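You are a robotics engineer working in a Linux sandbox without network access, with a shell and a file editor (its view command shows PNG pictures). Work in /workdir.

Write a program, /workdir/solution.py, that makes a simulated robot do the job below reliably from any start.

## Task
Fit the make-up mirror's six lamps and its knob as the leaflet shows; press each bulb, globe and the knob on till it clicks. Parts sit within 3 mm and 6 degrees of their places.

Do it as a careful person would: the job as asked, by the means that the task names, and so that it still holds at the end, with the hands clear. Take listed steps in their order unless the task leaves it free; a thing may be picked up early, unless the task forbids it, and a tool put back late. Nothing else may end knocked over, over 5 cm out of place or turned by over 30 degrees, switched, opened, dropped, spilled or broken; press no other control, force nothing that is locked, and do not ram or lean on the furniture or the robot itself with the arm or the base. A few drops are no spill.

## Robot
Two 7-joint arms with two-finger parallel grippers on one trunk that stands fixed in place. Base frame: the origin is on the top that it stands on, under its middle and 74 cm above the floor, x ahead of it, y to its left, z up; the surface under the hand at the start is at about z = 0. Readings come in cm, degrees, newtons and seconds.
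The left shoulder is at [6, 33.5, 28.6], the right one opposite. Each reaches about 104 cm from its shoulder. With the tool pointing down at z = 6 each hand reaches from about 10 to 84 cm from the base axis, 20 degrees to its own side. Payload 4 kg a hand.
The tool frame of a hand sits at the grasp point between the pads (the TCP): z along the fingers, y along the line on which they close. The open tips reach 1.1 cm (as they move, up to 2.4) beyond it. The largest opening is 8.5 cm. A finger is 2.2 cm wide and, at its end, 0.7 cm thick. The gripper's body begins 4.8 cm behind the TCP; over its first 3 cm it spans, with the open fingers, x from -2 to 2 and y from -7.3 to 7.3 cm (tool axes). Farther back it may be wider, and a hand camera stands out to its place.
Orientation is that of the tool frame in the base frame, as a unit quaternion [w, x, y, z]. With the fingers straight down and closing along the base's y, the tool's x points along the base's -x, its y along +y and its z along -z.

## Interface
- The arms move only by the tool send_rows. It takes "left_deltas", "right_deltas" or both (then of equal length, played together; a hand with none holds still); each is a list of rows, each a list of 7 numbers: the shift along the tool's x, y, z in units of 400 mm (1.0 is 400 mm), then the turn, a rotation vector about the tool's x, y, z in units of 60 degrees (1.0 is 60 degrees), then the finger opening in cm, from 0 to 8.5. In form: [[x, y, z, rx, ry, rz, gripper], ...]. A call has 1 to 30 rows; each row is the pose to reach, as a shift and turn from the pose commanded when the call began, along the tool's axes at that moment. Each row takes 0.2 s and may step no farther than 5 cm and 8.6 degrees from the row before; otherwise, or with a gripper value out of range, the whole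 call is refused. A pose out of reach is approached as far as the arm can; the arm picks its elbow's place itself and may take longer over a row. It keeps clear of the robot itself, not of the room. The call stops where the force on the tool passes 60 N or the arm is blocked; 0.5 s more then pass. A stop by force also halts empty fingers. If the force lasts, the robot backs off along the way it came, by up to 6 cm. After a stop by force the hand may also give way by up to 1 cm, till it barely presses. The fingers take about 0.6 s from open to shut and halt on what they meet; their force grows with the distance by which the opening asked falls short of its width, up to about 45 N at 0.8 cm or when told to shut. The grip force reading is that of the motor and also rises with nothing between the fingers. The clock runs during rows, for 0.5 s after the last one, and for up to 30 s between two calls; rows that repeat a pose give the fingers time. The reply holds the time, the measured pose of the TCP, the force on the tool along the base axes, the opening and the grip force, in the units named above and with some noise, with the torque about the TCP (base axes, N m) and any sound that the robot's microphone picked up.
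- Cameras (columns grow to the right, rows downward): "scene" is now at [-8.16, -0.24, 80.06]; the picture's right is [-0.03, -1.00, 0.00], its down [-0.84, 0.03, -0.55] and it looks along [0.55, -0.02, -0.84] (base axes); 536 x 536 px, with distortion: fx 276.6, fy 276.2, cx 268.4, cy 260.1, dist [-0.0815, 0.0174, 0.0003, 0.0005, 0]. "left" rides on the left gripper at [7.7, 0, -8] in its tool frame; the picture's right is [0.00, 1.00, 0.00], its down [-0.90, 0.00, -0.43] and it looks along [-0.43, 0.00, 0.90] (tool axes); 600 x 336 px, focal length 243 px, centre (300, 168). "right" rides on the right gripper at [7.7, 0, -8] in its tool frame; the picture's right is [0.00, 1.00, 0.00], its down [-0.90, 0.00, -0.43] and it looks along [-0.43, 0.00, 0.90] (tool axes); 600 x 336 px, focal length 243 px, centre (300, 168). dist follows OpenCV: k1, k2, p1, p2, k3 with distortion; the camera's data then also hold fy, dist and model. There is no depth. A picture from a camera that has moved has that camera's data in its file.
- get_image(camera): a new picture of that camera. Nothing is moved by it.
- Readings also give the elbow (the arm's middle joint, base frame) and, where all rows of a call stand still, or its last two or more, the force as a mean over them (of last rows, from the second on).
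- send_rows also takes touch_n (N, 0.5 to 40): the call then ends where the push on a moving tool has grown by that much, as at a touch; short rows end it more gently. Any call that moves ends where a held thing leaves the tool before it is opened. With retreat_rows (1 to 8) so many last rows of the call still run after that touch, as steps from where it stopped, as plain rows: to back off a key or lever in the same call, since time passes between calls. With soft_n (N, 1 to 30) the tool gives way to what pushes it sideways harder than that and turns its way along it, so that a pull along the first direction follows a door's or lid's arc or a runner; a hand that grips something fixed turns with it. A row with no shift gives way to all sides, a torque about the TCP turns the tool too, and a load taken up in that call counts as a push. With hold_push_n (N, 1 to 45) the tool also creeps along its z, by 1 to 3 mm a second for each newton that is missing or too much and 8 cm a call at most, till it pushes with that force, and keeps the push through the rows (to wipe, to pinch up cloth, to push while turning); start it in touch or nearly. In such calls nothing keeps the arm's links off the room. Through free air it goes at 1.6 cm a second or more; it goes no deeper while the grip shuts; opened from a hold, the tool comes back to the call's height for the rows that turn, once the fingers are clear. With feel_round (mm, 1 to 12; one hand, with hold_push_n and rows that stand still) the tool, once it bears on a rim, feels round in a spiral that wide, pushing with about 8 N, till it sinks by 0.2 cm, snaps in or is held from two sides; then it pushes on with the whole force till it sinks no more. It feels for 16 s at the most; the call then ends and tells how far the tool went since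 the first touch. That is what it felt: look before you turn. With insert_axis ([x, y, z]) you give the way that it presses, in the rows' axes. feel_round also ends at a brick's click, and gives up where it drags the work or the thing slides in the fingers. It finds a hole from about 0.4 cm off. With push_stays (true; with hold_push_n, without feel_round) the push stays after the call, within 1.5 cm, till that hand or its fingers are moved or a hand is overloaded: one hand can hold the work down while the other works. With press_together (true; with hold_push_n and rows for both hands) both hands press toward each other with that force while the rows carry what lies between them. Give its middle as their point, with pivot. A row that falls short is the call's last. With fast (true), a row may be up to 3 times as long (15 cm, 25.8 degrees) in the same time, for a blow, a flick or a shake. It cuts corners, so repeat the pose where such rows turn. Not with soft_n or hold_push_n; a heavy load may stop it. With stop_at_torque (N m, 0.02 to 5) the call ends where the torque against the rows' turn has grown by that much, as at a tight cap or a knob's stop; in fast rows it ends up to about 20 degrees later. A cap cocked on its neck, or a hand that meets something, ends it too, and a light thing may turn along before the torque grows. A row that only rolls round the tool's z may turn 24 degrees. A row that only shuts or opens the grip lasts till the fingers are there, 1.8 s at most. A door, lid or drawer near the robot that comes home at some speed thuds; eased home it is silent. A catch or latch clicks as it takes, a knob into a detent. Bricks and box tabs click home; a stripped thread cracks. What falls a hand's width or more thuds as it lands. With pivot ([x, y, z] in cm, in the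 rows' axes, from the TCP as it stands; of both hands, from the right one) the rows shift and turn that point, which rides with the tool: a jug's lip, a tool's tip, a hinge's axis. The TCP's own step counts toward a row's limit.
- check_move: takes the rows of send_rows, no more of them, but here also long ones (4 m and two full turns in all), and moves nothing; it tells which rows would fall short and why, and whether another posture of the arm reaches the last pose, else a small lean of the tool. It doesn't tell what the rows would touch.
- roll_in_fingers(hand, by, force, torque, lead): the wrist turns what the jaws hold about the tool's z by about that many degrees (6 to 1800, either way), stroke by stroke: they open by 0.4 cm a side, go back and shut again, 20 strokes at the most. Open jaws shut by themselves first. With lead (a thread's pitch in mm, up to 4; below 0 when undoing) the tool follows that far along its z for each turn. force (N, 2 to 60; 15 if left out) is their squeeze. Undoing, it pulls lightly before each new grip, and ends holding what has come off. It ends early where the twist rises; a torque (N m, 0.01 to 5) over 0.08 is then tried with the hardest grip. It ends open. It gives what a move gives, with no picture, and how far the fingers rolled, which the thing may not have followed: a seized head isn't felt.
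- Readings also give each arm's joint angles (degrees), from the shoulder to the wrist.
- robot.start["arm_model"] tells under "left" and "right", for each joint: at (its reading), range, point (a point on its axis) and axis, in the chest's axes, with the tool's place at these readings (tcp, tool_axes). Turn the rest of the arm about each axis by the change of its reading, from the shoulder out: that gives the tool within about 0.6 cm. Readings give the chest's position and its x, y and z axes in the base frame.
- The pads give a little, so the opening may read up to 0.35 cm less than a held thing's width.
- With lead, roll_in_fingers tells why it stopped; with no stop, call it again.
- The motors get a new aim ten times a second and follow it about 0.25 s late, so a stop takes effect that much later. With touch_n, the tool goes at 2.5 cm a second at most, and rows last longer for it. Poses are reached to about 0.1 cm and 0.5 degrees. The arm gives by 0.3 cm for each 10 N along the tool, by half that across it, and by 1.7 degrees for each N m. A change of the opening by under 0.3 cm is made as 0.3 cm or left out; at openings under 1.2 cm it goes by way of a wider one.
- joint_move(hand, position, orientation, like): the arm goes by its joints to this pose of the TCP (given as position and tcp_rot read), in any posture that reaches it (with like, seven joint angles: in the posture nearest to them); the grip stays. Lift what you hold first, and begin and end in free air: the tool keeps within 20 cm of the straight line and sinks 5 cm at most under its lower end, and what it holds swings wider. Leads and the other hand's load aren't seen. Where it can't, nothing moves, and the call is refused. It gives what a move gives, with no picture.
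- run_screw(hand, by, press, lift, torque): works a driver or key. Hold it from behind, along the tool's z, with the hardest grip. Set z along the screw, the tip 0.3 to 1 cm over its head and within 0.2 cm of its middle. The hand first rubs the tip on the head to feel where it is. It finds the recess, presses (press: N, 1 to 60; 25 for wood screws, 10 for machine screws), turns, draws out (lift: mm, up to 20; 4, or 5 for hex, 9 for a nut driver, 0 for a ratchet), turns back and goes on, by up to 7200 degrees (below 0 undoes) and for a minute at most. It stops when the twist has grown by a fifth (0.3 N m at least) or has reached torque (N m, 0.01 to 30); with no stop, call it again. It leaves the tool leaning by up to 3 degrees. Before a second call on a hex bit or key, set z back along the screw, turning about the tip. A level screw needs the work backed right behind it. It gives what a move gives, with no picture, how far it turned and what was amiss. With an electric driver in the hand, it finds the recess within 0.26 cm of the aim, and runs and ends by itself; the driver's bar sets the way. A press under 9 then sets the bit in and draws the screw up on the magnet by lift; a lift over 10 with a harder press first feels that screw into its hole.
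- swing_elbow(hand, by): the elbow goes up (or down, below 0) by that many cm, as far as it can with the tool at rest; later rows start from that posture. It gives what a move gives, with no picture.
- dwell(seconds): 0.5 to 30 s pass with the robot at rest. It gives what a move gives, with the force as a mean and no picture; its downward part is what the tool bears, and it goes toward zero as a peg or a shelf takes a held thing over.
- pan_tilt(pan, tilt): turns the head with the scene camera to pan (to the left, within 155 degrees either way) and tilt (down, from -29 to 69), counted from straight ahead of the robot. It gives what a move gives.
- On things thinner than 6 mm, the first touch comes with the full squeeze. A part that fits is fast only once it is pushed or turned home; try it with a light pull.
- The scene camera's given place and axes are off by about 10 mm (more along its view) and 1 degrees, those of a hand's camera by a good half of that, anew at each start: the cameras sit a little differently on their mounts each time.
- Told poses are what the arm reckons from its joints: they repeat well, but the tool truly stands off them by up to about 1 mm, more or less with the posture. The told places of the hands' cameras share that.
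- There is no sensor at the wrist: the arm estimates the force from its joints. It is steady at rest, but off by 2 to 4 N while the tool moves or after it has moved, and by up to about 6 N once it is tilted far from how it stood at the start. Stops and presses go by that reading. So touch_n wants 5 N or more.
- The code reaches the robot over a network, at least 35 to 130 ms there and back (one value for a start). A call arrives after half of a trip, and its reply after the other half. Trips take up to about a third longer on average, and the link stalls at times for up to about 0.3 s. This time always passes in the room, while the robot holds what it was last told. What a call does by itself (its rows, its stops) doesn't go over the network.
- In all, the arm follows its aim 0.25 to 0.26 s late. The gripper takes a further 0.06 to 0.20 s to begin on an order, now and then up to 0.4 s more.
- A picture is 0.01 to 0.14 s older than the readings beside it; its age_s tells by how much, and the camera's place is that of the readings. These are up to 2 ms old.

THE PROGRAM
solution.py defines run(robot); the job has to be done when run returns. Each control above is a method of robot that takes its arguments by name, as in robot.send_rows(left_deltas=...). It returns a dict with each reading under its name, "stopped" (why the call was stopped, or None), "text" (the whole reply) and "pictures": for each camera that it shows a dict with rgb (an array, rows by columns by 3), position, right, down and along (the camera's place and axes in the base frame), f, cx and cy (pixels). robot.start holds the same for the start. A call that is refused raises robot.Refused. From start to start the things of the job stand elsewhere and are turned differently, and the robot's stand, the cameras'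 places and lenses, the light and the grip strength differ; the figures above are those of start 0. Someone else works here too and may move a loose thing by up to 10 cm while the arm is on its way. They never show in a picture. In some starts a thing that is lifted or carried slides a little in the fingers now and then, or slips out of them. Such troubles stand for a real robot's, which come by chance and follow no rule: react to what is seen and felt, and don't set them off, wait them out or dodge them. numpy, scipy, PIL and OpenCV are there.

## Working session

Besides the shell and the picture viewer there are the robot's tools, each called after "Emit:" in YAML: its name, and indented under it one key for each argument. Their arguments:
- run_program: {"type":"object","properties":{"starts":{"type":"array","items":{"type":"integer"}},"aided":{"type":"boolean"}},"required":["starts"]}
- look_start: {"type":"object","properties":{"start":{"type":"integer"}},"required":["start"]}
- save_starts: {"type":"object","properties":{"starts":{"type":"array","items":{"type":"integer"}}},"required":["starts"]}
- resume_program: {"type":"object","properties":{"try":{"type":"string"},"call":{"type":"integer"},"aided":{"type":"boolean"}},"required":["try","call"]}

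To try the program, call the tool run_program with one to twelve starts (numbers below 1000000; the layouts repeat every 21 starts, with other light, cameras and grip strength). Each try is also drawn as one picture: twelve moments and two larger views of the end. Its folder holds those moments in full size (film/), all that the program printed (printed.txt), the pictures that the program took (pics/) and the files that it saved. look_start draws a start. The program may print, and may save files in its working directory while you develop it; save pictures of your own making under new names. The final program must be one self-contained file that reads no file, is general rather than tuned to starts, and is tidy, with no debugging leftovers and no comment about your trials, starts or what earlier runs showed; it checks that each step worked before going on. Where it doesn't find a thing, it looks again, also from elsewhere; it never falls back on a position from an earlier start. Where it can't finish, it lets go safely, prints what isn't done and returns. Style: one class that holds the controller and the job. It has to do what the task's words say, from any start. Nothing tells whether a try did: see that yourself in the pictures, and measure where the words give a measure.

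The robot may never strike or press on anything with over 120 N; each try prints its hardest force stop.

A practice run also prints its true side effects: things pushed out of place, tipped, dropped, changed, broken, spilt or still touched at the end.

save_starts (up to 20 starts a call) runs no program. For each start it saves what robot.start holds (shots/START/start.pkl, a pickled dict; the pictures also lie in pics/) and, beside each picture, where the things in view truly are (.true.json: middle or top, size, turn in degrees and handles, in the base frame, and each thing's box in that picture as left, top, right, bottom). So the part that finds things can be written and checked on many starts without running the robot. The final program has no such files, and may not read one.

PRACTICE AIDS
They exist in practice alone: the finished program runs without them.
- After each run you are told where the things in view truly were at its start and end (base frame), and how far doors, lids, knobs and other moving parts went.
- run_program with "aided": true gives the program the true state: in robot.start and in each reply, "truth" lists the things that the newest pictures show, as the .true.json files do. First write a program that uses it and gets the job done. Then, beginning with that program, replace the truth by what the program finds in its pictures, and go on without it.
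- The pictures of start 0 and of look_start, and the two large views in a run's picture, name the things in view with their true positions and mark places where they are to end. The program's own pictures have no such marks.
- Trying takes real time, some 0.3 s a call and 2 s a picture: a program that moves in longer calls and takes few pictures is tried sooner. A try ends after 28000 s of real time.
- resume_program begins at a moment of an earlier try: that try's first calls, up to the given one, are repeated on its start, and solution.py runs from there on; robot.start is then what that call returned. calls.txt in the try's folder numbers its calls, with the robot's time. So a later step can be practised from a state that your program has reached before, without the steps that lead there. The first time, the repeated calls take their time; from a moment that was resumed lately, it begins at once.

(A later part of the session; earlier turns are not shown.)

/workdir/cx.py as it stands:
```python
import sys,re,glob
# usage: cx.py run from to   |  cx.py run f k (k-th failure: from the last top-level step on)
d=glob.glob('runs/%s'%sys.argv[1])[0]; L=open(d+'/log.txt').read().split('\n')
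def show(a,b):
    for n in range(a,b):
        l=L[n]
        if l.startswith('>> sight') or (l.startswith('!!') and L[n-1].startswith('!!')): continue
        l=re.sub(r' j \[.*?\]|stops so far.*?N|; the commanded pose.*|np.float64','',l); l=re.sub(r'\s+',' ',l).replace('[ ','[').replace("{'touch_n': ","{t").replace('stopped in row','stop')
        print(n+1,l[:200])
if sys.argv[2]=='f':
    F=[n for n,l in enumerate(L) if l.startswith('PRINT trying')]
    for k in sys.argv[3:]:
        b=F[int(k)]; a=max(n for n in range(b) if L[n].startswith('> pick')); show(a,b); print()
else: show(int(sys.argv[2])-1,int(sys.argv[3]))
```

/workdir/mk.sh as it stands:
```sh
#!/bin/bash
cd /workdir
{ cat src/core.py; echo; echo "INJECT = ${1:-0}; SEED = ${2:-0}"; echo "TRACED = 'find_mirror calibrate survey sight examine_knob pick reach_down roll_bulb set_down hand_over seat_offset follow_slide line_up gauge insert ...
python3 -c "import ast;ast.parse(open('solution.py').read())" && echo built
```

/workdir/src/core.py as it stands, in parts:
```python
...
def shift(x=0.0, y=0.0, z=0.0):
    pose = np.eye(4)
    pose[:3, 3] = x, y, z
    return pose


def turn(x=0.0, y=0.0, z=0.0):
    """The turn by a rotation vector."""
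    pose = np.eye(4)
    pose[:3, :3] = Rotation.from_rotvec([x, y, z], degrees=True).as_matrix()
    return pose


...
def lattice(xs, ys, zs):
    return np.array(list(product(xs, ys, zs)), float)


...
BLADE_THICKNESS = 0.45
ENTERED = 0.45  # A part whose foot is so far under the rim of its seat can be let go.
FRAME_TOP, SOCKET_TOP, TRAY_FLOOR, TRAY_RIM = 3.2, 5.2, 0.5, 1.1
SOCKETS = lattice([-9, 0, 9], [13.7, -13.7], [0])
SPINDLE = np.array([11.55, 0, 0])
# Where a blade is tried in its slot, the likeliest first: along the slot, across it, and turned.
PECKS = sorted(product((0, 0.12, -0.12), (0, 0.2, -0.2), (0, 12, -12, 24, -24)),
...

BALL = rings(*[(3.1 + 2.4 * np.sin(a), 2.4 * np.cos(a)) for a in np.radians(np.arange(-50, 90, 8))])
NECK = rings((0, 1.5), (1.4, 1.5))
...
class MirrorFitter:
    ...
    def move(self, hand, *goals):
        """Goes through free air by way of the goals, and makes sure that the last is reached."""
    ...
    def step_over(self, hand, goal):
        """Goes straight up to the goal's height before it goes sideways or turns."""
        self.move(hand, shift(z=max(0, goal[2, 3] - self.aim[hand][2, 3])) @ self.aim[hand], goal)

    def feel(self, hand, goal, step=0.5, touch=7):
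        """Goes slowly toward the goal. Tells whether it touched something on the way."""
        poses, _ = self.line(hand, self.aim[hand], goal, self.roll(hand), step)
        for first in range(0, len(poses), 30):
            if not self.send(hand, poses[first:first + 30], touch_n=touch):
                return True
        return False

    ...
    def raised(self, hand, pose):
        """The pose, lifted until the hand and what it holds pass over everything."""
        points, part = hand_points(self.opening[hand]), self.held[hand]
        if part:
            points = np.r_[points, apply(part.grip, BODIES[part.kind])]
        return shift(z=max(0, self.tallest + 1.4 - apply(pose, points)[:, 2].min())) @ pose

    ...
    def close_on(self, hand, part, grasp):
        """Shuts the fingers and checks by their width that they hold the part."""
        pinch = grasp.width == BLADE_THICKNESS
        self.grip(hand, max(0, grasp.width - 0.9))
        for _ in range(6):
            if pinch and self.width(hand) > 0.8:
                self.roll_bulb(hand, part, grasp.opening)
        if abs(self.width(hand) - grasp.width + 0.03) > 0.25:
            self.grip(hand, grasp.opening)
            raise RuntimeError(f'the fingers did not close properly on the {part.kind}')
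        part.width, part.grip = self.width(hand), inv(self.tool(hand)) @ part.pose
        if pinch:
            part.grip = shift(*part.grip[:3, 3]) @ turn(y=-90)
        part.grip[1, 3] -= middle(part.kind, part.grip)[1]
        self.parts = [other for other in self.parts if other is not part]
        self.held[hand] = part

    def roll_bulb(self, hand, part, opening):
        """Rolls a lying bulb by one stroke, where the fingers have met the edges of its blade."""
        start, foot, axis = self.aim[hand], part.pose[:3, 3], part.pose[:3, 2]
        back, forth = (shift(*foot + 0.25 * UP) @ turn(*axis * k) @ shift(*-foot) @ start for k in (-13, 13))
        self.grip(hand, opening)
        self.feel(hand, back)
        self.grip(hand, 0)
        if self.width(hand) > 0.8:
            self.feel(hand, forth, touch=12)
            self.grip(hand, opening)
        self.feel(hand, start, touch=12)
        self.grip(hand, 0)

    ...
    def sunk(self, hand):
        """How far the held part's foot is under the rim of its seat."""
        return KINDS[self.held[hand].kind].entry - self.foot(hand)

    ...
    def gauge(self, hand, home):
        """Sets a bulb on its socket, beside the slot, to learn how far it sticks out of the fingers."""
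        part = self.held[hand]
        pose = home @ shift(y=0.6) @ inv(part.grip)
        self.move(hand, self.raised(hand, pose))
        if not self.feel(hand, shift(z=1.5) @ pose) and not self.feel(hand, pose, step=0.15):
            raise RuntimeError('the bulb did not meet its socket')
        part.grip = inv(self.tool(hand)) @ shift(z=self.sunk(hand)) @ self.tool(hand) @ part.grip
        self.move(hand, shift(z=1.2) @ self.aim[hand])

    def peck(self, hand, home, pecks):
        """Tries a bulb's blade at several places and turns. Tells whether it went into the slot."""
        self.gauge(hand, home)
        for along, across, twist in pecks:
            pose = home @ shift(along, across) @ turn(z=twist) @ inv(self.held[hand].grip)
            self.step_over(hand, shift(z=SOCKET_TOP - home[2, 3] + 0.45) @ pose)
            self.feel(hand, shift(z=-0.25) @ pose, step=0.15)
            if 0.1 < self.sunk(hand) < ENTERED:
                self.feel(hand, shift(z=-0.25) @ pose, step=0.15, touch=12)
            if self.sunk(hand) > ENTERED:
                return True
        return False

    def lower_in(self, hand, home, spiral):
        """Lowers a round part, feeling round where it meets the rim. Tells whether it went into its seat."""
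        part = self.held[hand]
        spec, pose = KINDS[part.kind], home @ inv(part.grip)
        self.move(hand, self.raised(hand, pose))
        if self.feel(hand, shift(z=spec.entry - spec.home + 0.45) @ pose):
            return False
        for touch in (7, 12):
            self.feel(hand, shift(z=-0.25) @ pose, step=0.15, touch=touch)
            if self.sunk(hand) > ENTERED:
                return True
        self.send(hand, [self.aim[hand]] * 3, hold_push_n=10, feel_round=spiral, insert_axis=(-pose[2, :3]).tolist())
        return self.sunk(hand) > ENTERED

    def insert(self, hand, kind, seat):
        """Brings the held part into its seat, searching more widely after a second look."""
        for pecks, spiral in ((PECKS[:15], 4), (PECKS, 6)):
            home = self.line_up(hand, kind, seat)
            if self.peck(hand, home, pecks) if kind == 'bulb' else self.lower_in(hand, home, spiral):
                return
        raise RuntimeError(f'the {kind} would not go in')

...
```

Emit:
resume_program:
  try: "029_start139"
  call: 245
  aided: true

```text
start 139: the program ran to its end; ended at 757 s after 197 calls; force stops 0; side effects: lm bulb2 is still touched; picture: runs/030_start139/film.png
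truly, at the start (base frame, cm): lamp collar middle [36.5, -27.5, 1.0], turned 90.0 degrees; lamp collar middle [44.0, -27.5, 1.0], turned 90.0 degrees; lamp collar middle [51.5, -27.5, 1.0], turned 90.0 degrees; lamp collar middle [36.5, 35.5, 1.0], turned 90.0 degrees; lamp collar middle [44.0, 35.5, 1.0], turned 90.0 degrees; lamp collar middle [53.1, 33.5, 1.0], turned 99.0 degrees; plug-in bulb middle [36.5, -21.3, 2.6], turned 180.0 degrees; opal globe middle [36.5, -34.9, 3.2], turned 90.0 degrees; plug-in bulb middle [44.0, -21.3, 2.6], turned 180.0 degrees; opal globe middle [44.0, -34.9, 3.2], turned 90.0 degrees; plug-in bulb middle [51.5, -21.3, 2.6], turned 180.0 degrees; opal globe middle [51.5, -34.9, 3.2], turned 90.0 degrees; plug-in bulb middle [26.6, 34.1, 0.8], turned 154.0 degrees; opal globe middle [36.5, 42.9, 3.2], turned 90.0 degrees; plug-in bulb middle [58.3, 31.2, 1.3], turned 120.0 degrees; opal globe middle [58.2, 43.6, 3.2], turned -11.0 degrees
truly, at the end (base frame, cm): lamp collar middle [38.1, -9.7, 3.7], turned 120.0 degrees; lamp collar middle [47.0, -9.7, 3.7], turned 105.0 degrees; lamp collar middle [56.0, -9.7, 3.7], turned 105.0 degrees; lamp collar middle [38.0, 17.7, 3.7], turned 75.0 degrees; lamp collar middle [47.0, 17.6, 3.7], turned 60.0 degrees; lamp collar middle [56.0, 17.7, 3.7], turned 69.0 degrees; plug-in bulb middle [36.5, -21.3, 2.6], turned 180.0 degrees; opal globe middle [36.5, -34.9, 3.2], turned 90.0 degrees; plug-in bulb middle [44.0, -21.3, 2.6], turned 180.0 degrees; opal globe middle [44.0, -34.9, 3.2], turned 90.0 degrees; plug-in bulb middle [56.1, -9.4, 7.2], turned -76.0 degrees; opal globe middle [51.5, -34.9, 3.2], turned 90.0 degrees; plug-in bulb middle [26.6, 34.1, 0.8], turned 154.0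 degrees; opal globe middle [36.5, 42.9, 3.2], turned 90.0 degrees; plug-in bulb middle [47.0, 17.7, 6.3], turned 90.0 degrees; opal globe middle [58.2, 43.6, 3.2], turned -11.0 degrees
yaw -179.8849483885461
truth [56.1, -9.6, 7.6] -90.0 2 twist 0 [56.12 -9.73  9.77]
across 0 0:0.67 3:0.67 6:0.20 9:0.16 12:0.11 15:0.03 18:0.00 21:0.01 24:0.01 27:0.02 30:0.01
truth [56.1, -9.8, 7.2] -60.0 1 twist 30 [56.15 -9.83  9.39]
across 0 0:0.73 -3:0.79 -6:0.19 -9:0.17 -12:0.13 -15:0.09 -18:0.08 -21:0.03 -24:0.17 -27:0.16 -30:0.11
truth [56.0, -9.8, 7.1] -101.0 1 twist -30 [56.09 -9.82  9.29]
across 0.1 -24:0.17 -18:0.16 -12:0.20 -6:0.02 0:0.02 6:0.03 12:0.04 18:0.06 24:0.07
truth [56.2, -9.8, 7.2] -49.0 2 twist 24 [56.25 -9.82  9.33]
across -0.1 24:0.06 18:0.06 12:0.04 6:0.08 0:0.06 -6:0.06 -12:0.23 -18:0.71 -24:0.20
truth [55.9, -9.8, 7.0] -97.0 3 twist -24 [56.01 -9.78  9.2 ]
twist 0 across -0.30:0.03 -0.25:0.03 -0.20:0.03 -0.15:0.10 -0.10:0.09 -0.05:0.07 -0.00:0.08 0.05:0.06 0.10:0.08 0.15:0.06 0.20:0.08 0.25:0.06 0.30:0.08
truth [56.3, -9.8, 7.2] -74.0 3 twist 0 [56.41 -9.83  9.32]
twist 9 across -0.30:0.05 -0.25:0.07 -0.20:0.05 -0.15:0.08 -0.10:0.09 -0.05:0.07 -0.00:0.10 0.05:0.07 0.10:0.10 0.15:0.09 0.20:0.08 0.25:0.10 0.30:0.09
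truth [56.3, -9.8, 7.2] -66.0 3 twist 9 [56.39 -9.81  9.31]
twist -9 across -0.30:0.09 -0.25:0.23 -0.20:0.26 -0.15:0.23 -0.10:0.26 -0.05:0.26 -0.00:0.24 0.05:0.11 0.10:0.10 0.15:0.11 0.20:0.12 0.25:0.10 0.30:0.11
truth [56.4, -9.8, 7.2] -84.0 2 twist -9 [56.46 -9.8   9.29]
twist 0 along -0.35:0.10 -0.30:0.11 -0.25:0.10 -0.20:0.11 -0.15:0.10 -0.10:0.13 -0.05:0.14 -0.00:0.14 0.05:0.14 0.10:0.13 0.15:0.14 0.20:0.14 0.25:0.11 0.30:0.10 0.35:0.12
truth [56.1, -9.4, 7.2] -76.0 2 twist 0 [56.13 -9.43  9.28]
```

```bash
cd /workdir && python3 - <<'E'
import re
s=open('src/core.py').read()
old=s[s.index("# Where a blade is tried in its slot"):s.index("BALL = rings")]
new='''# Where a blade is tried, the likeliest first: along the slot, across it, and turned.
PECKS = sorted(lattice((0, 0.15, -0.15), (0, 0.2, -0.2), (0, 18, -18, 36, -36)), key=lambda p: norm(p / (0.1, 0.2, 20)))
NUDGES = lattice((0, 0.1, -0.1), [0], (6, -6, 0, 12, -12))

'''
s=s.replace(old,new)
s=s.replace('''ENTERED = 0.45  # A part whose foot is so far under the rim of its seat can be let go.
''','''CAUGHT = 0.1  # A blade that sinks so far has met the mouth of its slot.
ENTERED = 0.45  # A part whose foot is so far under the rim of its seat can be let go.
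''')
old=s[s.index("    def peck(self"):s.index("    def lower_in(")]
new='''    def peck(self, hand, home, offset):
        """Lowers a bulb at an offset from its slot. Tells whether the blade went in."""
        pose = home @ shift(*offset[:2]) @ turn(z=offset[2]) @ inv(self.held[hand].grip)
        self.step_over(hand, shift(z=SOCKET_TOP - home[2, 3] + 0.45) @ pose)
        self.feel(hand, shift(z=-0.25) @ pose, step=0.15)
        if CAUGHT < self.sunk(hand) < ENTERED:
            self.feel(hand, shift(z=-0.25) @ pose, step=0.15, touch=12)
        return self.sunk(hand) > ENTERED

    def feel_for_slot(self, hand, home, offsets):
        """Tries a bulb's blade at the offsets, and finely round any where it catches. Tells whether it went in."""
        self.gauge(hand, home)
        for offset in offsets:
            if self.peck(hand, home, offset):
                return True
            if self.sunk(hand) > CAUGHT:
                if any(self.peck(hand, home, offset + nudge) for nudge in NUDGES):
                    return True
                self.gauge(hand, home)
        return False

'''
s=s.replace(old,new)
s=s.replace('''        pose = home @ shift(y=0.6) @ inv(part.grip)
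        self.move(hand, self.raised(hand, pose))
''','''        pose = home @ shift(y=0.6) @ inv(part.grip)
        self.step_over(hand, self.raised(hand, pose))
''')
s=s.replace("if self.peck(hand, home, pecks) if kind == 'bulb' else self.lower_in(hand, home, spiral):","if self.feel_for_slot(hand, home, pecks) if kind == 'bulb' else self.lower_in(hand, home, spiral):")
open('src/core.py','w').write(s)
E
awk 'length>120' src/core.py; python3 cx.py 029_start136 f 0 | cut -c1-230
```

```text
859 > pick left globe(57.0,32.8,3.2)0.98 grasp([56.98 32.83 4.69] open 6.2 tilt 0 cost 0.0)
860  #507 829.2 r [44.05 -48.04 23.95] n10 err [0.05 -0.04 -0.05] [0. 0.2 -0. ] F [-1 1 -2] w 0.0 
861  #508 832.6 l [57.01 32.97 12.94] n8 err [0.03 0.14 0.08] [0. 0.2 0.1] F [-1 -1 1] w 6.24 
863  [0. 1. 0. 0. 0. 0.]]
864  #509 pic 94 left
865  = moved [0.03 -0.01] turned 0.0 
866  #510 834.9 l [57.01 32.88 12.92] n3 err [0. 0.06 0.06] [0. 0.2 0.1] F [0 -1 0] w 6.24 
867 >> reach_down left globe(57.0,32.8,3.2)0.98 grasp([57.01 32.82 4.69] open 6.2 tilt 0 cost 0.0)
868  #511 837.3 l [56.99 32.82 8.81] n9 err [-0.02 0. 0.03] [0. -0.3 0.2] F [1 -1 2] w 6.24 {t7} 
869 >>> sight left globe(57.0,32.8,3.2)0.98
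870  #512 pic 95 left
871  = moved [-0. -0.01] turned 0.0 
872  #513 838.3 l [57. 32.81 8.85] n1 err [-0.01 0. 0.07] [0. -0.3 0.2] F [1 -1 2] w 6.24 
873  #514 841.4 l [56.98 32.79 4.73] n12 err [-0.03 -0.02 0.04] [0. -0.3 0.2] F [-1 0 3] w 6.24 {t7} 
874 >>> sight left globe(57.0,32.8,3.2)0.98
875  #515 pic 96 left
876  = moved [-0.04 -0.04] turned 0.0 
877  #516 843.5 l [57.07 32.81 4.81] n2 err [0.06 0. 0.12] [-0. 0. 0.1] F [-1 0 5] w 4.83 
878  #517 845.0 l [57.03 32.83 15.43] n3 err [0.02 0.02 0.07] [0.1 0.1 0.1] F [0 0 0] w 4.83 
879  = pick True
880 > fit left globe 4
881 >> insert left globe 4
882 >>> line_up left globe 4
883  #518 847.2 l [59.5 9.72 15.42] n8 err [0. -0. 0.06] [-0.3 -0.3 -0.1] F [0 0 1] w 4.83 
884 >>>> seat_offset left globe 4
885  #519 pic 97 left HELD globe tool x [-0.87 -0.5 -0. ] 
886 >>>>> follow_slide left 
887  = SLID [0.54 0. 0. ]
888  = seat_offset [0.19 0.07 0. ]
889  = line_up [56.2 7.77 4.2 ]
890  #520 848.3 l [56.72 8.07 15.44] n1 err [0.02 0.01 0.08] [0.2 -0.4 -0.1] F [0 -2 1] w 4.83 
891  #521 850.6 l [56.67 7.98 12.35] n11 err [-0.03 -0.08 2.39] [0.2 -0.2 -0.1] F [1 0 1] w 4.83 {t7} stop 8 (left hand): TOUCH
892 >>> line_up left globe 4
893  #522 851.8 l [59.99 9.92 15.4 ] n3 err [0.03 -0.07 0.04] [0.1 0.3 -0.1] F [-2 0 1] w 4.83 
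894 >>>> seat_offset left globe 4
895  #523 pic 98 left HELD globe tool x [-0.87 -0.5 0. ] 
896 >>>>> follow_slide left 
897  = SLID [0. 0. -0.8]
898  = seat_offset [0.08 0.02 0. ]
899  = line_up [56.09 7.72 4.2 ]
900  #524 853.1 l [56.56 8.05 14.63] n1 err [-0.03 0.04 0.07] [0.1 0.1 -0.1] F [0 -2 1] w 4.83 
901  #525 855.9 l [56.46 7.91 9.31] n11 err [-0.13 -0.1 0.15] [-0.1 0.3 -0.1] F [-2 -3 5] w 4.83 {t7} 
902  #526 857.9 l [56.43 7.88 8.8 ] n12 err [-0.16 -0.13 1.34] [-0.1 0.2 -0.2] F [-4 -2 4] w 4.83 {t7} stop 7 (left hand): TOUCH
903  #527 860.0 l [56.43 7.84 8.8 ] n9 err [-0.16 -0.17 1.34] [0.1 0.1 -0.2] F [-4 -2 6] w 4.83 {t12} stop 7 (left hand): TOUCH
904  #528 874.2 l [55.94 7.69 8.64] n3 err [-0.65 -0.32 -0.16] [-0.2 -1.6 0.6] F [0 -2 4] w 4.83 {'hold_push_n': 10, 'feel_round': 6, 'insert_axis': [-0.0, -0.0, 0.9999999999999999]} the left tool went si
905 !! insert RuntimeError('the globe would not go in')
```

```bash
cd /workdir && python3 cx.py 029_start139 f 2 3 | grep -v "^[0-9]*  *#[0-9]* pic" | cut -c1-200 | head -150
```

```text
1117 > pick right bulb/90(47.7,-26.8,1.3)0.78 grasp([49.13 -28.75 3.11] open 1.8 tilt 0 cost 0.5)
1118  #786 1326.8 r [48.67 -28.03 12.57] n20 err [0.07 0.05 -0.06] [0.1 -0. 0. ] F [-2 0 0] w 1.85 
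1119  #787 1327.6 r [49.17 -28.82 11.98] n1 err [0.04 -0.07 -0.02] [0.3 -0. 0. ] F [-2 1 1] w 1.85 
1121  [0. 1. 0. 0. 0. 0.]
1122  [0. 0. 0. 0. 0. 30.]]
1124  = moved [-0.04 -0.06] turned 0.4 
1125  #789 1329.1 r [49.16 -28.81 11.98] n3 err [0.07 0. -0.02] [0.1 -0.1 0.1] F [-1 2 1] w 1.85 
1126 >> reach_down right bulb/90(47.7,-26.8,1.3)0.78 grasp([49.09 -28.81 3.11] open 1.8 tilt 0 cost 0.0)
1127  #790 1332.5 r [49.08 -28.8 5.13] n14 err [-0.01 0.01 -0.06] [0.2 0.2 0.1] F [-2 -2 2] w 1.85 {t7} 
1128 >>> sight right bulb/90(47.7,-26.8,1.3)0.78
1130  = moved [-0.04 -0.03] turned 0.0 
1131  #792 1333.5 r [48.98 -28.84 5.17] n1 err [-0.07 0. -0.02] [0.1 -0.1 0.1] F [-1 -2 0] w 1.85 
1132  #793 1335.2 r [49.04 -28.83 3.08] n6 err [-0.01 0.01 -0.03] [0.2 0. 0.1] F [-1 -1 0] w 1.85 {t7} 
1133 >>> sight right bulb/90(47.6,-26.8,1.3)0.78
1135  = moved [-0.02 0.02] turned 0.0 
1136  #795 1336.6 r [49.04 -28.82 3.1 ] n2 err [-0.01 0.02 -0.01] [0.1 -0.1 0.1] F [-1 -1 0] w 1.32 
1137 >> roll_bulb right bulb/90(47.6,-26.8,1.3)0.78 1.85
1138  #796 1337.8 r [49.04 -28.82 3.09] n2 err [-0.01 0.02 -0.02] [0.1 -0.1 0.1] F [-1 -1 0] w 1.88 
1139  #797 1338.9 r [48.75 -29.04 3.35] n2 err [0.03 0.04 0.04] [-0. 0.1 -0. ] F [-3 0 0] w 1.88 {t7} 
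1140  #798 1340.0 r [48.77 -29.07 3.35] n2 err [0.05 0.01 0.04] [-0. 0.1 -0.1] F [-2 0 0] w 1.4 
1141  #799 1341.4 r [49.39 -28.61 3.33] n4 err [0.01 -0.01 0.02] [-0. 0. -0.1] F [-3 -1 0] w 1.4 {t12} 
1142  #800 1342.6 r [49.37 -28.62 3.3 ] n2 err [-0.01 -0.02 -0.01] [-0. 0. -0.1] F [-3 -1 0] w 1.79 
1143  #801 1343.6 r [49.05 -28.8 3.07] n2 err [-0. 0.04 -0.04] [-0.2 0.2 -0. ] F [0 -1 0] w 1.79 {t12} 
1144  #802 1344.8 r [49.04 -28.84 3.1 ] n2 err [-0.01 0. -0.01] [-0.2 0.2 -0. ] F [0 0 0] w 1.37 
1145 >> roll_bulb right bulb/90(47.6,-26.8,1.3)0.78 1.85
1146  #803 1346.0 r [49.03 -28.84 3.09] n2 err [-0.02 0. -0.02] [-0.2 0.4 -0. ] F [0 0 0] w 1.85 
1147  #804 1347.0 r [48.79 -29.12 3.3 ] n2 err [0.07 -0.04 -0.01] [-0.1 -0.1 0.1] F [-1 0 -1] w 1.85 {t7} 
1148  #805 1348.1 r [48.66 -29.03 3.3 ] n2 err [-0.06 0.05 -0.01] [-0.1 -0.1 0.1] F [-3 1 0] w 0.0 stop 2 (right hand): the held thing left the tool
1149  #806 1349.1 r [49.06 -28.85 3.14] n2 err [0.01 -0.01 0.03] [0.1 0.1 -0. ] F [-3 1 0] w 0.0 {t12} 
1150  #807 1350.0 r [49.09 -28.84 3.12] n2 err [0.04 0. 0.01] [-0.1 0.1 -0. ] F [-2 0 0] w 0.0 
1151  #808 1351.2 r [49.09 -28.85 3.12] n2 err [0.04 -0.01 0.01] [-0.1 0.1 -0. ] F [-2 0 0] w 1.88 
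1152 !! pick RuntimeError('the fingers did not close properly on the bulb')

1221 > pick right bulb/90(40.2,-34.8,1.3)0.80 grasp([42.03 -36.37 3.11] open 1.4 tilt 0 cost 6.4)
1222  #853 1426.7 r [41.99 -36.33 12.09] n19 err [-0.04 0.04 0.08] [0.2 -0.1 -0. ] F [-2 0 1] w 1.4 
1224  [0. 1. 0. 0. 0. 0.]
1225  [0. 0. 0. 0. 0. 30.]]
1227  = moved [-0.02 -0.11] turned 0.3 
1228  #855 1428.3 r [42.01 -36.44 12.06] n3 err [0. 0.04 0.05] [0.2 -0.1 0.2] F [-2 -1 2] w 1.4 
1229 >> reach_down right bulb/90(40.1,-34.9,1.3)0.80 grasp([42.01 -36.48 3.11] open 1.4 tilt 0 cost 5.2)
1230  #856 1431.7 r [41.97 -36.47 5.12] n14 err [-0.04 0.01 -0.07] [0.1 -0. 0.4] F [-1 -1 1] w 1.4 {t7} 
1231 >>> sight right bulb/90(40.1,-34.9,1.3)0.80
1233  = moved [-0.09 0.04] turned 0.0 
1234  #858 1432.6 r [41.85 -36.39 5.17] n1 err [-0.07 0.05 -0.02] [0.2 -0.1 0.2] F [-2 -2 -1] w 1.4 
1235  #859 1434.4 r [41.92 -36.41 3.08] n6 err [0. 0.03 -0.03] [0.2 0.4 -0.2] F [-3 -2 1] w 1.4 {t7} 
1236 >>> sight right bulb/90(40.1,-34.9,1.3)0.80
1238  = moved [0.04 0.06] turned 0.0 
1239  #861 1436.0 r [41.91 -36.4 3.09] n2 err [-0.01 0.04 -0.02] [-0.4 0.4 -0.2] F [-2 -1 0] w 1.37 
1240 >> roll_bulb right bulb/90(40.1,-34.9,1.3)0.80 1.35
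1241  #862 1437.5 r [41.87 -36.45 3.06] n2 err [-0.05 -0.01 -0.05] [-0.1 0. -0.2] F [-1 -1 0] w 1.37 
1242  #863 1438.5 r [41.65 -36.8 3.36] n2 err [-0. -0.05 0.05] [-0.4 0.3 -0.1] F [-1 0 -1] w 1.37 {t7} 
1243  #864 1439.8 r [41.64 -36.78 3.32] n2 err [-0.01 -0.03 0.01] [-0.2 0.2 -0.2] F [-4 -1 -1] w 1.37 
1244  #865 1441.2 r [42.14 -36.13 3.33] n4 err [-0.04 -0. 0.02] [-0. 0.2 -0.3] F [0 -1 -1] w 1.37 {t12} 
1245  #866 1442.8 r [42.17 -36.14 3.29] n2 err [-0.01 -0.01 -0.02] [-0.1 0.3 -0.3] F [0 0 0] w 1.37 
1246  #867 1443.7 r [41.94 -36.42 3.14] n2 err [0.02 0.02 0.03] [-0.4 0.2 -0. ] F [-1 1 -1] w 1.37 {t12} 
1247  #868 1444.9 r [41.94 -36.45 3.15] n2 err [0.02 -0.01 0.04] [-0.3 0.2 -0. ] F [-1 0 -1] w 1.37 
1248 >> roll_bulb right bulb/90(40.1,-34.9,1.3)0.80 1.35
1249  #869 1446.4 r [41.92 -36.47 3.15] n2 err [0. -0.03 0.04] [-0.3 0.2 -0.1] F [-2 0 0] w 1.32 
1250  #870 1447.4 r [41.59 -36.73 3.33] n2 err [-0.06 0.02 0.02] [-0.3 0.5 0. ] F [-1 0 1] w 1.32 {t7} 
1251  #871 1448.6 r [41.61 -36.75 3.33] n2 err [-0.04 -0. 0.02] [-0.2 -0. -0. ] F [-3 0 -1] w 1.32 
1252  #872 1450.2 r [42. -36.39 3.3 ] n4 err [-0.18 -0.26 -0.01] [6.6 -5. -0.2] F [-1 1 -2] w 1.32 {t12} stop 4 (right hand): TOUCH
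1253  #873 1451.7 r [42. -36.39 3.32] n2 err [-0. 0. 0.02] [0. 0. 0.] F [-1 -2 0] w 1.37 
1254  #874 1452.6 r [41.93 -36.43 3.12] n1 err [0.01 0.01 0.01] [0. 0.1 -0.1] F [0 0 0] w 1.37 {t12} 
1255  #875 1454.0 r [41.87 -36.4 3.13] n2 err [-0.05 0.04 0.02] [0. -0.3 -0.1] F [0 0 0] w 1.37 
1256 >> roll_bulb right bulb/90(40.1,-34.9,1.3)0.80 1.35
1257  #876 1455.5 r [41.86 -36.38 3.12] n2 err [-0.06 0.06 0.01] [-0. -0.1 0.1] F [-2 0 -1] w 1.37 
1258  #877 1456.6 r [41.62 -36.76 3.4 ] n2 err [-0.03 -0.01 0.09] [-0.1 -0.2 0.2] F [-1 -1 -2] w 1.37 {t7} 
1259  #878 1457.8 r [41.65 -36.66 3.35] n2 err [-0. 0.09 0.04] [0.1 -0.2 0.2] F [-2 -1 -1] w 1.37 
1260  #879 1459.2 r [42.16 -36.05 3.34] n4 err [-0.02 0.08 0.03] [-0. -0.1 0.1] F [-1 -2 0] w 1.37 {t12} 
1261  #880 1460.7 r [42.14 -36.05 3.38] n2 err [-0.04 0.08 0.07] [-0. -0.1 0.1] F [-2 -2 -1] w 1.37 
1262  #881 1461.8 r [41.87 -36.43 3.15] n2 err [-0.05 0.01 0.04] [-0.1 -0.1 0.1] F [-2 0 -1] w 1.37 {t12} 
1263  #882 1463.0 r [41.91 -36.45 3.16] n2 err [-0.01 -0.01 0.05] [0.1 -0. 0.1] F [-2 -1 0] w 1.37 
1264 >> roll_bulb right bulb/90(40.1,-34.9,1.3)0.80 1.35
1265  #883 1464.5 r [41.92 -36.42 3.14] n2 err [0. 0.02 0.03] [0.1 -0. 0.1] F [-4 -1 -1] w 1.37 
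1266  #884 1465.5 r [41.58 -36.69 3.36] n2 err [-0.07 0.06 0.05] [-0.1 0.1 0.2] F [-2 0 0] w 1.37 {t7} 
1267  #885 1466.7 r [41.59 -36.73 3.33] n2 err [-0.06 0.02 0.02] [0. 0.1 0.2] F [-3 -1 -2] w 1.37 
1268  #886 1468.1 r [42.2 -36.13 3.31] n4 err [0.02 -0. -0. ] [-0.1 0.1 0.3] F [-2 0 -2] w 1.32 {t12} 
1269  #887 1469.6 r [42.17 -36.11 3.36] n2 err [-0.01 0.02 0.05] [-0.1 0.1 0.3] F [-2 0 -1] w 1.37 
1270  #888 1470.6 r [41.92 -36.4 3.17] n2 err [0. 0.04 0.06] [-0.1 -0.1 -0.1] F [-2 0 -1] w 1.37 {t12} 
1271  #889 1472.0 r [41.9 -36.4 3.15] n2 err [-0.02 0.04 0.04] [-0.1 -0.1 -0.1] F [-2 -1 -1] w 1.37 
1272 >> roll_bulb right bulb/90(40.1,-34.9,1.3)0.80 1.35
1273  #890 1473.5 r [41.95 -36.35 3.15] n2 err [0.03 0.09 0.04] [0. 0.1 0.1] F [-2 -1 -1] w 1.4 
1274  #891 1474.5 r [41.58 -36.74 3.36] n2 err [-0.07 0.01 0.05] [-0.2 0.1 -0.2] F [-2 0 0] w 1.4 {t7} 
1275  #892 1475.7 r [41.59 -36.74 3.35] n2 err [-0.06 0.01 0.04] [-0.2 -0. -0.2] F [-2 0 -1] w 0.0 
1276  #893 1476.7 r [41.89 -36.37 3.13] n2 err [-0.03 0.07 0.02] [0.5 -0.1 0.1] F [-1 0 -1] w 0.0 {t12} 
1277  #894 1477.7 r [41.89 -36.42 3.13] n2 err [-0.03 0.02 0.02] [0.2 -0.1 0.1] F [0 0 0] w 0.0 
1278  #895 1478.9 r [41.89 -36.42 3.13] n2 err [-0.03 0.02 0.02] [0.2 -0.1 0.1] F [0 0 0] w 1.4 
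1279 !! pick RuntimeError('the fingers did not close properly on the bulb')
```

```bash
cd /workdir && python3 - <<'E'
s=open('src/core.py').read()
s=s.replace("self.roll_bulb(hand, part, grasp.opening)","self.roll_bulb(hand, part)")
s=s.replace('''    def roll_bulb(self, hand, part, opening):
        """Rolls a lying bulb by one stroke, where the fingers have met the edges of its blade."""
        start, foot, axis = self.aim[hand], part.pose[:3, 3], part.pose[:3, 2]
''','''    def roll_bulb(self, hand, part):
        """Rolls a lying bulb by one stroke, where the fingers have met the edges of its blade."""
        start, foot, axis, opening = self.aim[hand], part.pose[:3, 3], part.pose[:3, 2], 1.85
''')
open('src/core.py','w').write(s)
E
sed -i 's/line_up gauge insert/line_up gauge peck insert/' mk.sh; ./mk.sh; awk 'length>120' src/core.py
```

```text
built
```

Emit:
run_program:
  starts: [139,137,141,144,147,148,149,150]

```text
start 139: the program ran to its end; ended at 1004 s after 651 calls; force stops 0; side effects: none; picture: runs/031_start139/film.png
truly, at the start (base frame, cm): lamp collar middle [36.5, -27.5, 1.0], turned 90.0 degrees; lamp collar middle [44.0, -27.5, 1.0], turned 90.0 degrees; lamp collar middle [51.5, -27.5, 1.0], turned 90.0 degrees; lamp collar middle [36.5, 35.5, 1.0], turned 90.0 degrees; lamp collar middle [44.0, 35.5, 1.0], turned 90.0 degrees; lamp collar middle [53.1, 33.5, 1.0], turned 99.0 degrees; plug-in bulb middle [36.5, -21.3, 2.6], turned 180.0 degrees; opal globe middle [36.5, -34.9, 3.2], turned 90.0 degrees; plug-in bulb middle [44.0, -21.3, 2.6], turned 180.0 degrees; opal globe middle [44.0, -34.9, 3.2], turned 90.0 degrees; plug-in bulb middle [51.5, -21.3, 2.6], turned 180.0 degrees; opal globe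 middle [51.5, -34.9, 3.2], turned 90.0 degrees; plug-in bulb middle [26.6, 34.1, 0.8], turned 154.0 degrees; opal globe middle [36.5, 42.9, 3.2], turned 90.0 degrees; plug-in bulb middle [58.3, 31.2, 1.3], turned 120.0 degrees; opal globe middle [58.2, 43.6, 3.2], turned -11.0 degrees
truly, at the end (base frame, cm): lamp collar middle [38.1, -9.7, 3.7], turned 120.0 degrees; lamp collar middle [47.1, -9.7, 3.7], turned 105.0 degrees; lamp collar middle [56.0, -9.6, 3.7], turned 105.0 degrees; lamp collar middle [38.0, 17.7, 3.7], turned 45.0 degrees; lamp collar middle [47.0, 17.6, 3.7], turned 60.0 degrees; lamp collar middle [56.0, 17.7, 3.7], turned 69.0 degrees; opal globe middle [38.0, -9.7, 6.9], turned 135.0 degrees; opal globe middle [47.0, -9.7, 6.9], turned 135.0 degrees; opal globe middle [56.0, -9.7, 6.9], turned 119.0 degrees; opal globe middle [38.0, 17.7, 6.9], turned 45.0 degrees; opal globe middle [56.0, 17.7, 6.9], turned -45.0 degrees; opal globe middle [47.0, 17.7, 6.9], turned -3.0 degrees; dimmer knob middle [58.6, 4.0, 4.1], turned 35.0 degrees; purple tray middle [47.0, 36.5, 0.8], turned 90.0 degrees; teal tray middle [46.9, -28.5, 0.8], turned 90.0 degrees
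trying again: the globe is no longer under the hand
all six lamps and the knob are fitted
t 1004.2 calls 651 clicks 13

start 137: the program ran to its end; ended at 1013 s after 638 calls; force stops 0; side effects: none; picture: runs/031_start137/film.png
truly, at the start (base frame, cm): lamp collar middle [38.0, -27.9, 1.0], turned 89.0 degrees; lamp collar middle [45.5, -28.0, 1.0], turned 89.0 degrees; lamp collar middle [53.0, -28.1, 1.0], turned 89.0 degrees; lamp collar middle [43.5, 36.2, 1.0], turned 118.0 degrees; lamp collar middle [58.8, 37.7, 1.0], turned -30.0 degrees; lamp collar middle [51.5, 35.5, 1.0], turned 90.0 degrees; plug-in bulb middle [38.1, -21.7, 2.6], turned 179.0 degrees; opal globe middle [37.9, -35.3, 3.2], turned 89.0 degrees; plug-in bulb middle [45.6, -21.8, 2.6], turned 179.0 degrees; opal globe middle [45.4, -35.4, 3.2], turned 89.0 degrees; plug-in bulb middle [53.1, -21.9, 2.6], turned 179.0 degrees; opal globe middle [52.9, -35.5, 3.2], turned 89.0 degrees; plug-in bulb middle [27.8, 32.7, 0.8], turned 149.0 degrees; opal globe middle [36.5, 42.9, 3.2], turned 90.0 degrees; plug-in bulb middle [45.9, 30.9, 1.3], turned 4.0 degrees; opal globe middle [44.0, 42.9, 3.2], turned 90.0 degrees
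truly, at the end (base frame, cm): lamp collar middle [37.9, -9.7, 3.7], turned 120.0 degrees; lamp collar middle [46.9, -9.7, 3.7], turned 105.0 degrees; lamp collar middle [56.0, -9.6, 3.7], turned 119.0 degrees; lamp collar middle [37.9, 17.6, 3.7], turned 88.0 degrees; lamp collar middle [55.9, 17.7, 3.7], turned -70.0 degrees; lamp collar middle [46.9, 17.7, 3.7], turned 60.0 degrees; opal globe middle [38.0, -9.7, 6.9], turned 135.0 degrees; opal globe middle [47.0, -9.7, 6.9], turned 135.0 degrees; opal globe middle [56.0, -9.7, 6.9], turned 134.0 degrees; opal globe middle [37.9, 17.7, 6.9], turned 44.0 degrees; opal globe middle [46.9, 17.7, 6.9], turned 44.0 degrees; opal globe middle [55.9, 17.7, 6.9], turned -144.0 degrees; dimmer knob middle [58.6, 4.0, 4.1], turned 12.0 degrees; purple tray middle [47.0, 36.5, 0.8], turned 90.0 degrees; teal tray middle [48.4, -29.0, 0.8], turned 89.0 degrees
trying again: the bulb slipped out of the left hand
trying again: the globe is no longer under the hand
all six lamps and the knob are fitted
t 1012.6 calls 638 clicks 13

start 141: the program ran to its end; ended at 976 s after 617 calls; force stops 0; side effects: none; picture: runs/031_start141/film.png
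truly, at the start (base frame, cm): lamp collar middle [38.6, -27.8, 1.0], turned 88.0 degrees; lamp collar middle [46.1, -28.0, 1.0], turned 88.0 degrees; lamp collar middle [53.6, -28.2, 1.0], turned 88.0 degrees; lamp collar middle [35.2, 50.2, 0.5], turned 131.0 degrees; lamp collar middle [49.5, 33.3, 1.0], turned 98.0 degrees; lamp collar middle [57.8, 43.1, 1.0], turned 88.0 degrees; plug-in bulb middle [38.7, -21.6, 2.6], turned 178.0 degrees; opal globe middle [38.4, -35.2, 3.2], turned 88.0 degrees; plug-in bulb middle [46.2, -21.8, 2.6], turned 178.0 degrees; opal globe middle [45.9, -35.4, 3.2], turned 88.0 degrees; plug-in bulb middle [53.7, -22.0, 2.6], turned 178.0 degrees; opal globe middle [53.4, -35.6, 3.2], turned 88.0 degrees; plug-in bulb middle [33.4, 34.6, 1.3], turned 172.0 degrees; opal globe middle [36.5, 42.9, 3.2], turned 90.0 degrees; plug-in bulb middle [48.4, 27.8, 1.3], turned -111.0 degrees; opal globe middle [44.0, 42.9, 3.2], turned 90.0 degrees
truly, at the end (base frame, cm): lamp collar middle [37.9, -9.7, 3.7], turned 119.0 degrees; lamp collar middle [47.0, -9.6, 3.7], turned 105.0 degrees; lamp collar middle [56.1, -9.8, 3.7], turned 98.0 degrees; lamp collar middle [37.9, 17.7, 3.7], turned 82.0 degrees; lamp collar middle [47.0, 17.7, 3.7], turned 68.0 degrees; lamp collar middle [56.1, 17.7, 3.7], turned 44.0 degrees; opal globe middle [38.0, -9.7, 6.9], turned 134.0 degrees; opal globe middle [47.0, -9.7, 6.9], turned 134.0 degrees; opal globe middle [56.0, -9.7, 6.9], turned 135.0 degrees; opal globe middle [38.0, 17.7, 6.9], turned 46.0 degrees; opal globe middle [47.0, 17.7, 6.9], turned 60.0 degrees; opal globe middle [56.0, 17.7, 6.9], turned -104.0 degrees; dimmer knob middle [58.6, 4.0, 4.1], turned 4.0 degrees; purple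 tray middle [47.0, 36.5, 0.8], turned 90.0 degrees; teal tray middle [49.0, -29.1, 0.8], turned 89.0 degrees
all six lamps and the knob are fitted
t 975.8 calls 617 clicks 13

start 144: the program ran to its end; ended at 916 s after 597 calls; force stops 0; side effects: none; picture: runs/031_start144/film.png
truly, at the start (base frame, cm): lamp collar middle [38.4, -37.8, 1.0], turned 90.0 degrees; lamp collar middle [45.9, -37.8, 1.0], turned 90.0 degrees; lamp collar middle [53.4, -37.7, 1.0], turned 90.0 degrees; lamp collar middle [41.8, 25.5, 1.0], turned -179.0 degrees; lamp collar middle [37.2, 40.9, 0.5], turned -79.0 degrees; lamp collar middle [51.3, 28.2, 1.0], turned -7.0 degrees; plug-in bulb middle [38.4, -31.6, 2.6], turned -180.0 degrees; opal globe middle [38.5, -45.2, 3.2], turned 90.0 degrees; plug-in bulb middle [45.9, -31.6, 2.6], turned -180.0 degrees; opal globe middle [46.0, -45.2, 3.2], turned 90.0 degrees; plug-in bulb middle [53.4, -31.5, 2.6], turned -180.0 degrees; opal globe middle [53.5, -45.1, 3.2], turned 90.0 degrees; plug-in bulb middle [29.2, 22.8, 0.8], turned 32.0 degrees; opal globe middle [36.5, 32.9, 3.2], turned 90.0 degrees; plug-in bulb middle [47.7, 18.8, 1.3], turned 74.0 degrees; opal globe middle [44.0, 32.9, 3.2], turned 90.0 degrees
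truly, at the end (base frame, cm): lamp collar middle [38.0, -19.7, 3.7], turned 135.0 degrees; lamp collar middle [46.9, -19.7, 3.7], turned 120.0 degrees; lamp collar middle [56.1, -19.7, 3.7], turned 120.0 degrees; lamp collar middle [47.1, 7.7, 3.7], turned 151.0 degrees; lamp collar middle [38.0, 7.6, 3.7], turned -124.0 degrees; lamp collar middle [56.0, 7.7, 3.7], turned -37.0 degrees; opal globe middle [38.0, -19.7, 6.9], turned 135.0 degrees; opal globe middle [47.0, -19.7, 6.9], turned 137.0 degrees; opal globe middle [56.0, -19.7, 6.9], turned 135.0 degrees; opal globe middle [38.0, 7.7, 6.9], turned 48.0 degrees; opal globe middle [47.0, 7.7, 6.9], turned 59.0 degrees; opal globe middle [56.0, 7.7, 6.9], turned -28.0 degrees; dimmer knob middle [58.6, -6.0, 4.1], turned 138.0 degrees; teal tray middle [48.9, -38.7, 0.8], turned 90.0 degrees; purple tray middle [47.0, 26.5, 0.8], turned 90.0 degrees
all six lamps and the knob are fitted
t 915.8 calls 597 clicks 13

start 147: the program ran to its end; ended at 1000 s after 638 calls; force stops 0; side effects: none; picture: runs/031_start147/film.png
truly, at the start (base frame, cm): lamp collar middle [36.4, -37.9, 1.0], turned 93.0 degrees; lamp collar middle [43.9, -37.5, 1.0], turned 93.0 degrees; lamp collar middle [51.4, -37.1, 1.0], turned 93.0 degrees; lamp collar middle [36.5, 25.5, 1.0], turned 90.0 degrees; lamp collar middle [45.4, 41.3, 0.5], turned -136.0 degrees; lamp collar middle [51.5, 25.5, 1.0], turned 90.0 degrees; plug-in bulb middle [36.1, -31.7, 2.6], turned -177.0 degrees; opal globe middle [36.8, -45.3, 3.2], turned 93.0 degrees; plug-in bulb middle [43.6, -31.3, 2.6], turned -177.0 degrees; opal globe middle [44.3, -44.9, 3.2], turned 93.0 degrees; plug-in bulb middle [51.1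, -30.9, 2.6], turned -177.0 degrees; opal globe middle [51.8, -44.5, 3.2], turned 93.0 degrees; plug-in bulb middle [29.1, 27.0, 0.8], turned 75.0 degrees; opal globe middle [37.2, 42.5, 2.7], turned -60.0 degrees; plug-in bulb middle [56.7, 18.5, 1.3], turned -172.0 degrees; opal globe middle [44.6, 26.5, 3.2], turned -81.0 degrees
truly, at the end (base frame, cm): lamp collar middle [38.0, -19.7, 3.7], turned 136.0 degrees; lamp collar middle [47.0, -19.7, 3.7], turned 123.0 degrees; lamp collar middle [56.1, -19.6, 3.7], turned 105.0 degrees; lamp collar middle [38.0, 7.7, 3.7], turned 59.0 degrees; lamp collar middle [47.0, 7.7, 3.7], turned 164.0 degrees; lamp collar middle [56.0, 7.6, 3.7], turned 54.0 degrees; opal globe middle [38.0, -19.7, 6.9], turned 138.0 degrees; opal globe middle [47.0, -19.7, 6.9], turned 138.0 degrees; opal globe middle [56.0, -19.7, 6.9], turned 135.0 degrees; opal globe middle [38.0, 7.7, 6.9], turned -120.0 degrees; opal globe middle [47.0, 7.7, 6.9], turned -111.0 degrees; opal globe middle [56.0, 7.7, 6.9], turned -165.0 degrees; dimmer knob middle [58.6, -6.0, 4.1], turned 44.0 degrees; teal tray middle [46.8, -38.4, 0.8], turned 93.0 degrees; purple tray middle [47.0, 26.5, 0.8], turned 90.0 degrees
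all six lamps and the knob are fitted
t 1000.1 calls 638 clicks 13

start 148: the program ran to its end; ended at 1023 s after 659 calls; force stops 0; side effects: none; picture: runs/031_start148/film.png
truly, at the start (base frame, cm): lamp collar middle [36.5, -37.5, 1.0], turned 90.0 degrees; lamp collar middle [44.0, -37.5, 1.0], turned 90.0 degrees; lamp collar middle [51.5, -37.5, 1.0], turned 90.0 degrees; lamp collar middle [50.9, 25.2, 1.0], turned -34.0 degrees; lamp collar middle [42.5, 24.6, 1.0], turned 118.0 degrees; lamp collar middle [44.0, 33.1, 1.0], turned -59.0 degrees; plug-in bulb middle [36.5, -31.3, 2.6], turned 180.0 degrees; opal globe middle [36.5, -44.9, 3.2], turned 90.0 degrees; plug-in bulb middle [44.0, -31.3, 2.6], turned 180.0 degrees; opal globe middle [44.0, -44.9, 3.2], turned 90.0 degrees; plug-in bulb middle [51.5, -31.3, 2.6], turned 180.0 degrees; opal globe middle [51.5, -44.9, 3.2], turned 90.0 degrees; plug-in bulb middle [34.3, 22.5, 1.3], turned -149.0 degrees; opal globe middle [58.8, 23.1, 3.2], turned 2.0 degrees; plug-in bulb middle [53.0, 17.1, 1.3], turned -107.0 degrees; opal globe middle [36.2, 41.3, 2.7], turned -74.0 degrees
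truly, at the end (base frame, cm): lamp collar middle [38.1, -19.7, 3.7], turned 135.0 degrees; lamp collar middle [47.0, -19.6, 3.7], turned 120.0 degrees; lamp collar middle [56.1, -19.7, 3.7], turned 120.0 degrees; lamp collar middle [56.1, 7.7, 3.7], turned -64.0 degrees; lamp collar middle [38.0, 7.6, 3.7], turned 88.0 degrees; lamp collar middle [47.0, 7.7, 3.7], turned -90.0 degrees; opal globe middle [38.0, -19.7, 6.9], turned 135.0 degrees; opal globe middle [47.0, -19.7, 6.9], turned 151.0 degrees; opal globe middle [56.0, -19.7, 6.9], turned 136.0 degrees; opal globe middle [56.0, 7.7, 6.9], turned -14.0 degrees; opal globe middle [38.0, 7.7, 6.9], turned -119.0 degrees; opal globe middle [47.0, 7.7, 6.9], turned 89.0 degrees; dimmer knob middle [58.6, -6.0, 4.1], turned 86.0 degrees; teal tray middle [46.9, -38.5, 0.8], turned 90.0 degrees; purple tray middle [47.0, 26.5, 0.8], turned 90.0 degrees
trying again: the fingers did not get down beside the bulb
all six lamps and the knob are fitted
t 1022.9 calls 659 clicks 13

start 149: the program ran to its end; ended at 848 s after 561 calls; force stops 0; side effects: none; picture: runs/031_start149/film.png
truly, at the start (base frame, cm): lamp collar middle [36.5, -37.5, 1.0], turned 90.0 degrees; lamp collar middle [44.0, -37.5, 1.0], turned 90.0 degrees; lamp collar middle [51.5, -37.5, 1.0], turned 90.0 degrees; lamp collar middle [36.5, 25.5, 1.0], turned 90.0 degrees; lamp collar middle [44.0, 25.5, 1.0], turned 90.0 degrees; lamp collar middle [51.5, 25.5, 1.0], turned 90.0 degrees; plug-in bulb middle [36.5, -31.3, 2.6], turned 180.0 degrees; opal globe middle [36.5, -44.9, 3.2], turned 90.0 degrees; plug-in bulb middle [44.0, -31.3, 2.6], turned 180.0 degrees; opal globe middle [44.0, -44.9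, 3.2], turned 90.0 degrees; plug-in bulb middle [51.5, -31.3, 2.6], turned 180.0 degrees; opal globe middle [51.5, -44.9, 3.2], turned 90.0 degrees; plug-in bulb middle [36.5, 19.3, 2.6], turned 180.0 degrees; opal globe middle [39.7, 34.6, 3.2], turned 74.0 degrees; plug-in bulb middle [55.1, 20.5, 1.3], turned 10.0 degrees; opal globe middle [53.8, 41.3, 2.7], turned -89.0 degrees
truly, at the end (base frame, cm): lamp collar middle [38.0, -19.7, 3.7], turned 135.0 degrees; lamp collar middle [47.0, -19.7, 3.7], turned 120.0 degrees; lamp collar middle [56.0, -19.7, 3.7], turned 120.0 degrees; lamp collar middle [37.9, 7.7, 3.7], turned 60.0 degrees; lamp collar middle [47.0, 7.7, 3.7], turned 60.0 degrees; lamp collar middle [56.0, 7.7, 3.7], turned 60.0 degrees; opal globe middle [38.0, -19.7, 6.9], turned 135.0 degrees; opal globe middle [47.0, -19.7, 6.9], turned 136.0 degrees; opal globe middle [56.0, -19.7, 6.9], turned 134.0 degrees; opal globe middle [38.0, 7.7, 6.9], turned 29.0 degrees; opal globe middle [56.0, 7.7, 6.9], turned -119.0 degrees; opal globe middle [47.0, 7.7, 6.9], turned 45.0 degrees; dimmer knob middle [58.6, -6.0, 4.1], turned 169.0 degrees; teal tray middle [46.9, -38.5, 0.8], turned 90.0 degrees; purple tray middle [47.0, 26.5, 0.8], turned 90.0 degrees
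all six lamps and the knob are fitted
t 847.6 calls 561 clicks 13

start 150: the program ran to its end; ended at 988 s after 593 calls; force stops 0; side effects: none; picture: runs/031_start150/film.png
truly, at the start (base frame, cm): lamp collar middle [36.5, -37.5, 1.0], turned 90.0 degrees; lamp collar middle [44.0, -37.5, 1.0], turned 90.0 degrees; lamp collar middle [51.5, -37.5, 1.0], turned 90.0 degrees; lamp collar middle [46.1, 23.3, 1.0], turned -67.0 degrees; lamp collar middle [39.5, 41.3, 0.5], turned -126.0 degrees; lamp collar middle [57.6, 25.7, 1.0], turned 20.0 degrees; plug-in bulb middle [36.5, -31.3, 2.6], turned -180.0 degrees; opal globe middle [36.5, -44.9, 3.2], turned 90.0 degrees; plug-in bulb middle [44.0, -31.3, 2.6], turned 180.0 degrees; opal globe middle [44.0, -44.9, 3.2], turned 90.0 degrees; plug-in bulb middle [51.5, -31.3, 2.6], turned -180.0 degrees; opal globe middle [51.5, -44.9, 3.2], turned 90.0 degrees; plug-in bulb middle [20.8, 21.7, 0.8], turned 11.0 degrees; opal globe middle [36.5, 32.9, 3.2], turned 90.0 degrees; plug-in bulb middle [59.1, 19.1, 1.3], turned 109.0 degrees; opal globe middle [44.0, 32.9, 3.2], turned 90.0 degrees
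truly, at the end (base frame, cm): lamp collar middle [38.0, -19.7, 3.7], turned 135.0 degrees; lamp collar middle [47.0, -19.7, 3.7], turned 120.0 degrees; lamp collar middle [56.0, -19.6, 3.7], turned 105.0 degrees; lamp collar middle [46.9, 7.7, 3.7], turned -97.0 degrees; lamp collar middle [38.0, 7.7, 3.7], turned 159.0 degrees; lamp collar middle [56.0, 7.7, 3.7], turned 5.0 degrees; opal globe middle [38.0, -19.7, 6.9], turned 135.0 degrees; opal globe middle [47.0, -19.7, 6.9], turned 135.0 degrees; opal globe middle [56.0, -19.7, 6.9], turned 135.0 degrees; opal globe middle [38.0, 7.7, 6.9], turned 44.0 degrees; opal globe middle [47.0, 7.7, 6.9], turned 42.0 degrees; opal globe middle [56.0, 7.7, 6.9], turned -102.0 degrees; dimmer knob middle [58.6, -6.0, 4.1], turned 25.0 degrees; teal tray middle [46.9, -38.5, 0.8], turned 90.0 degrees; purple tray middle [47.0, 26.5, 0.8], turned 90.0 degrees
all six lamps and the knob are fitted
t 988.0 calls 593 clicks 13
```

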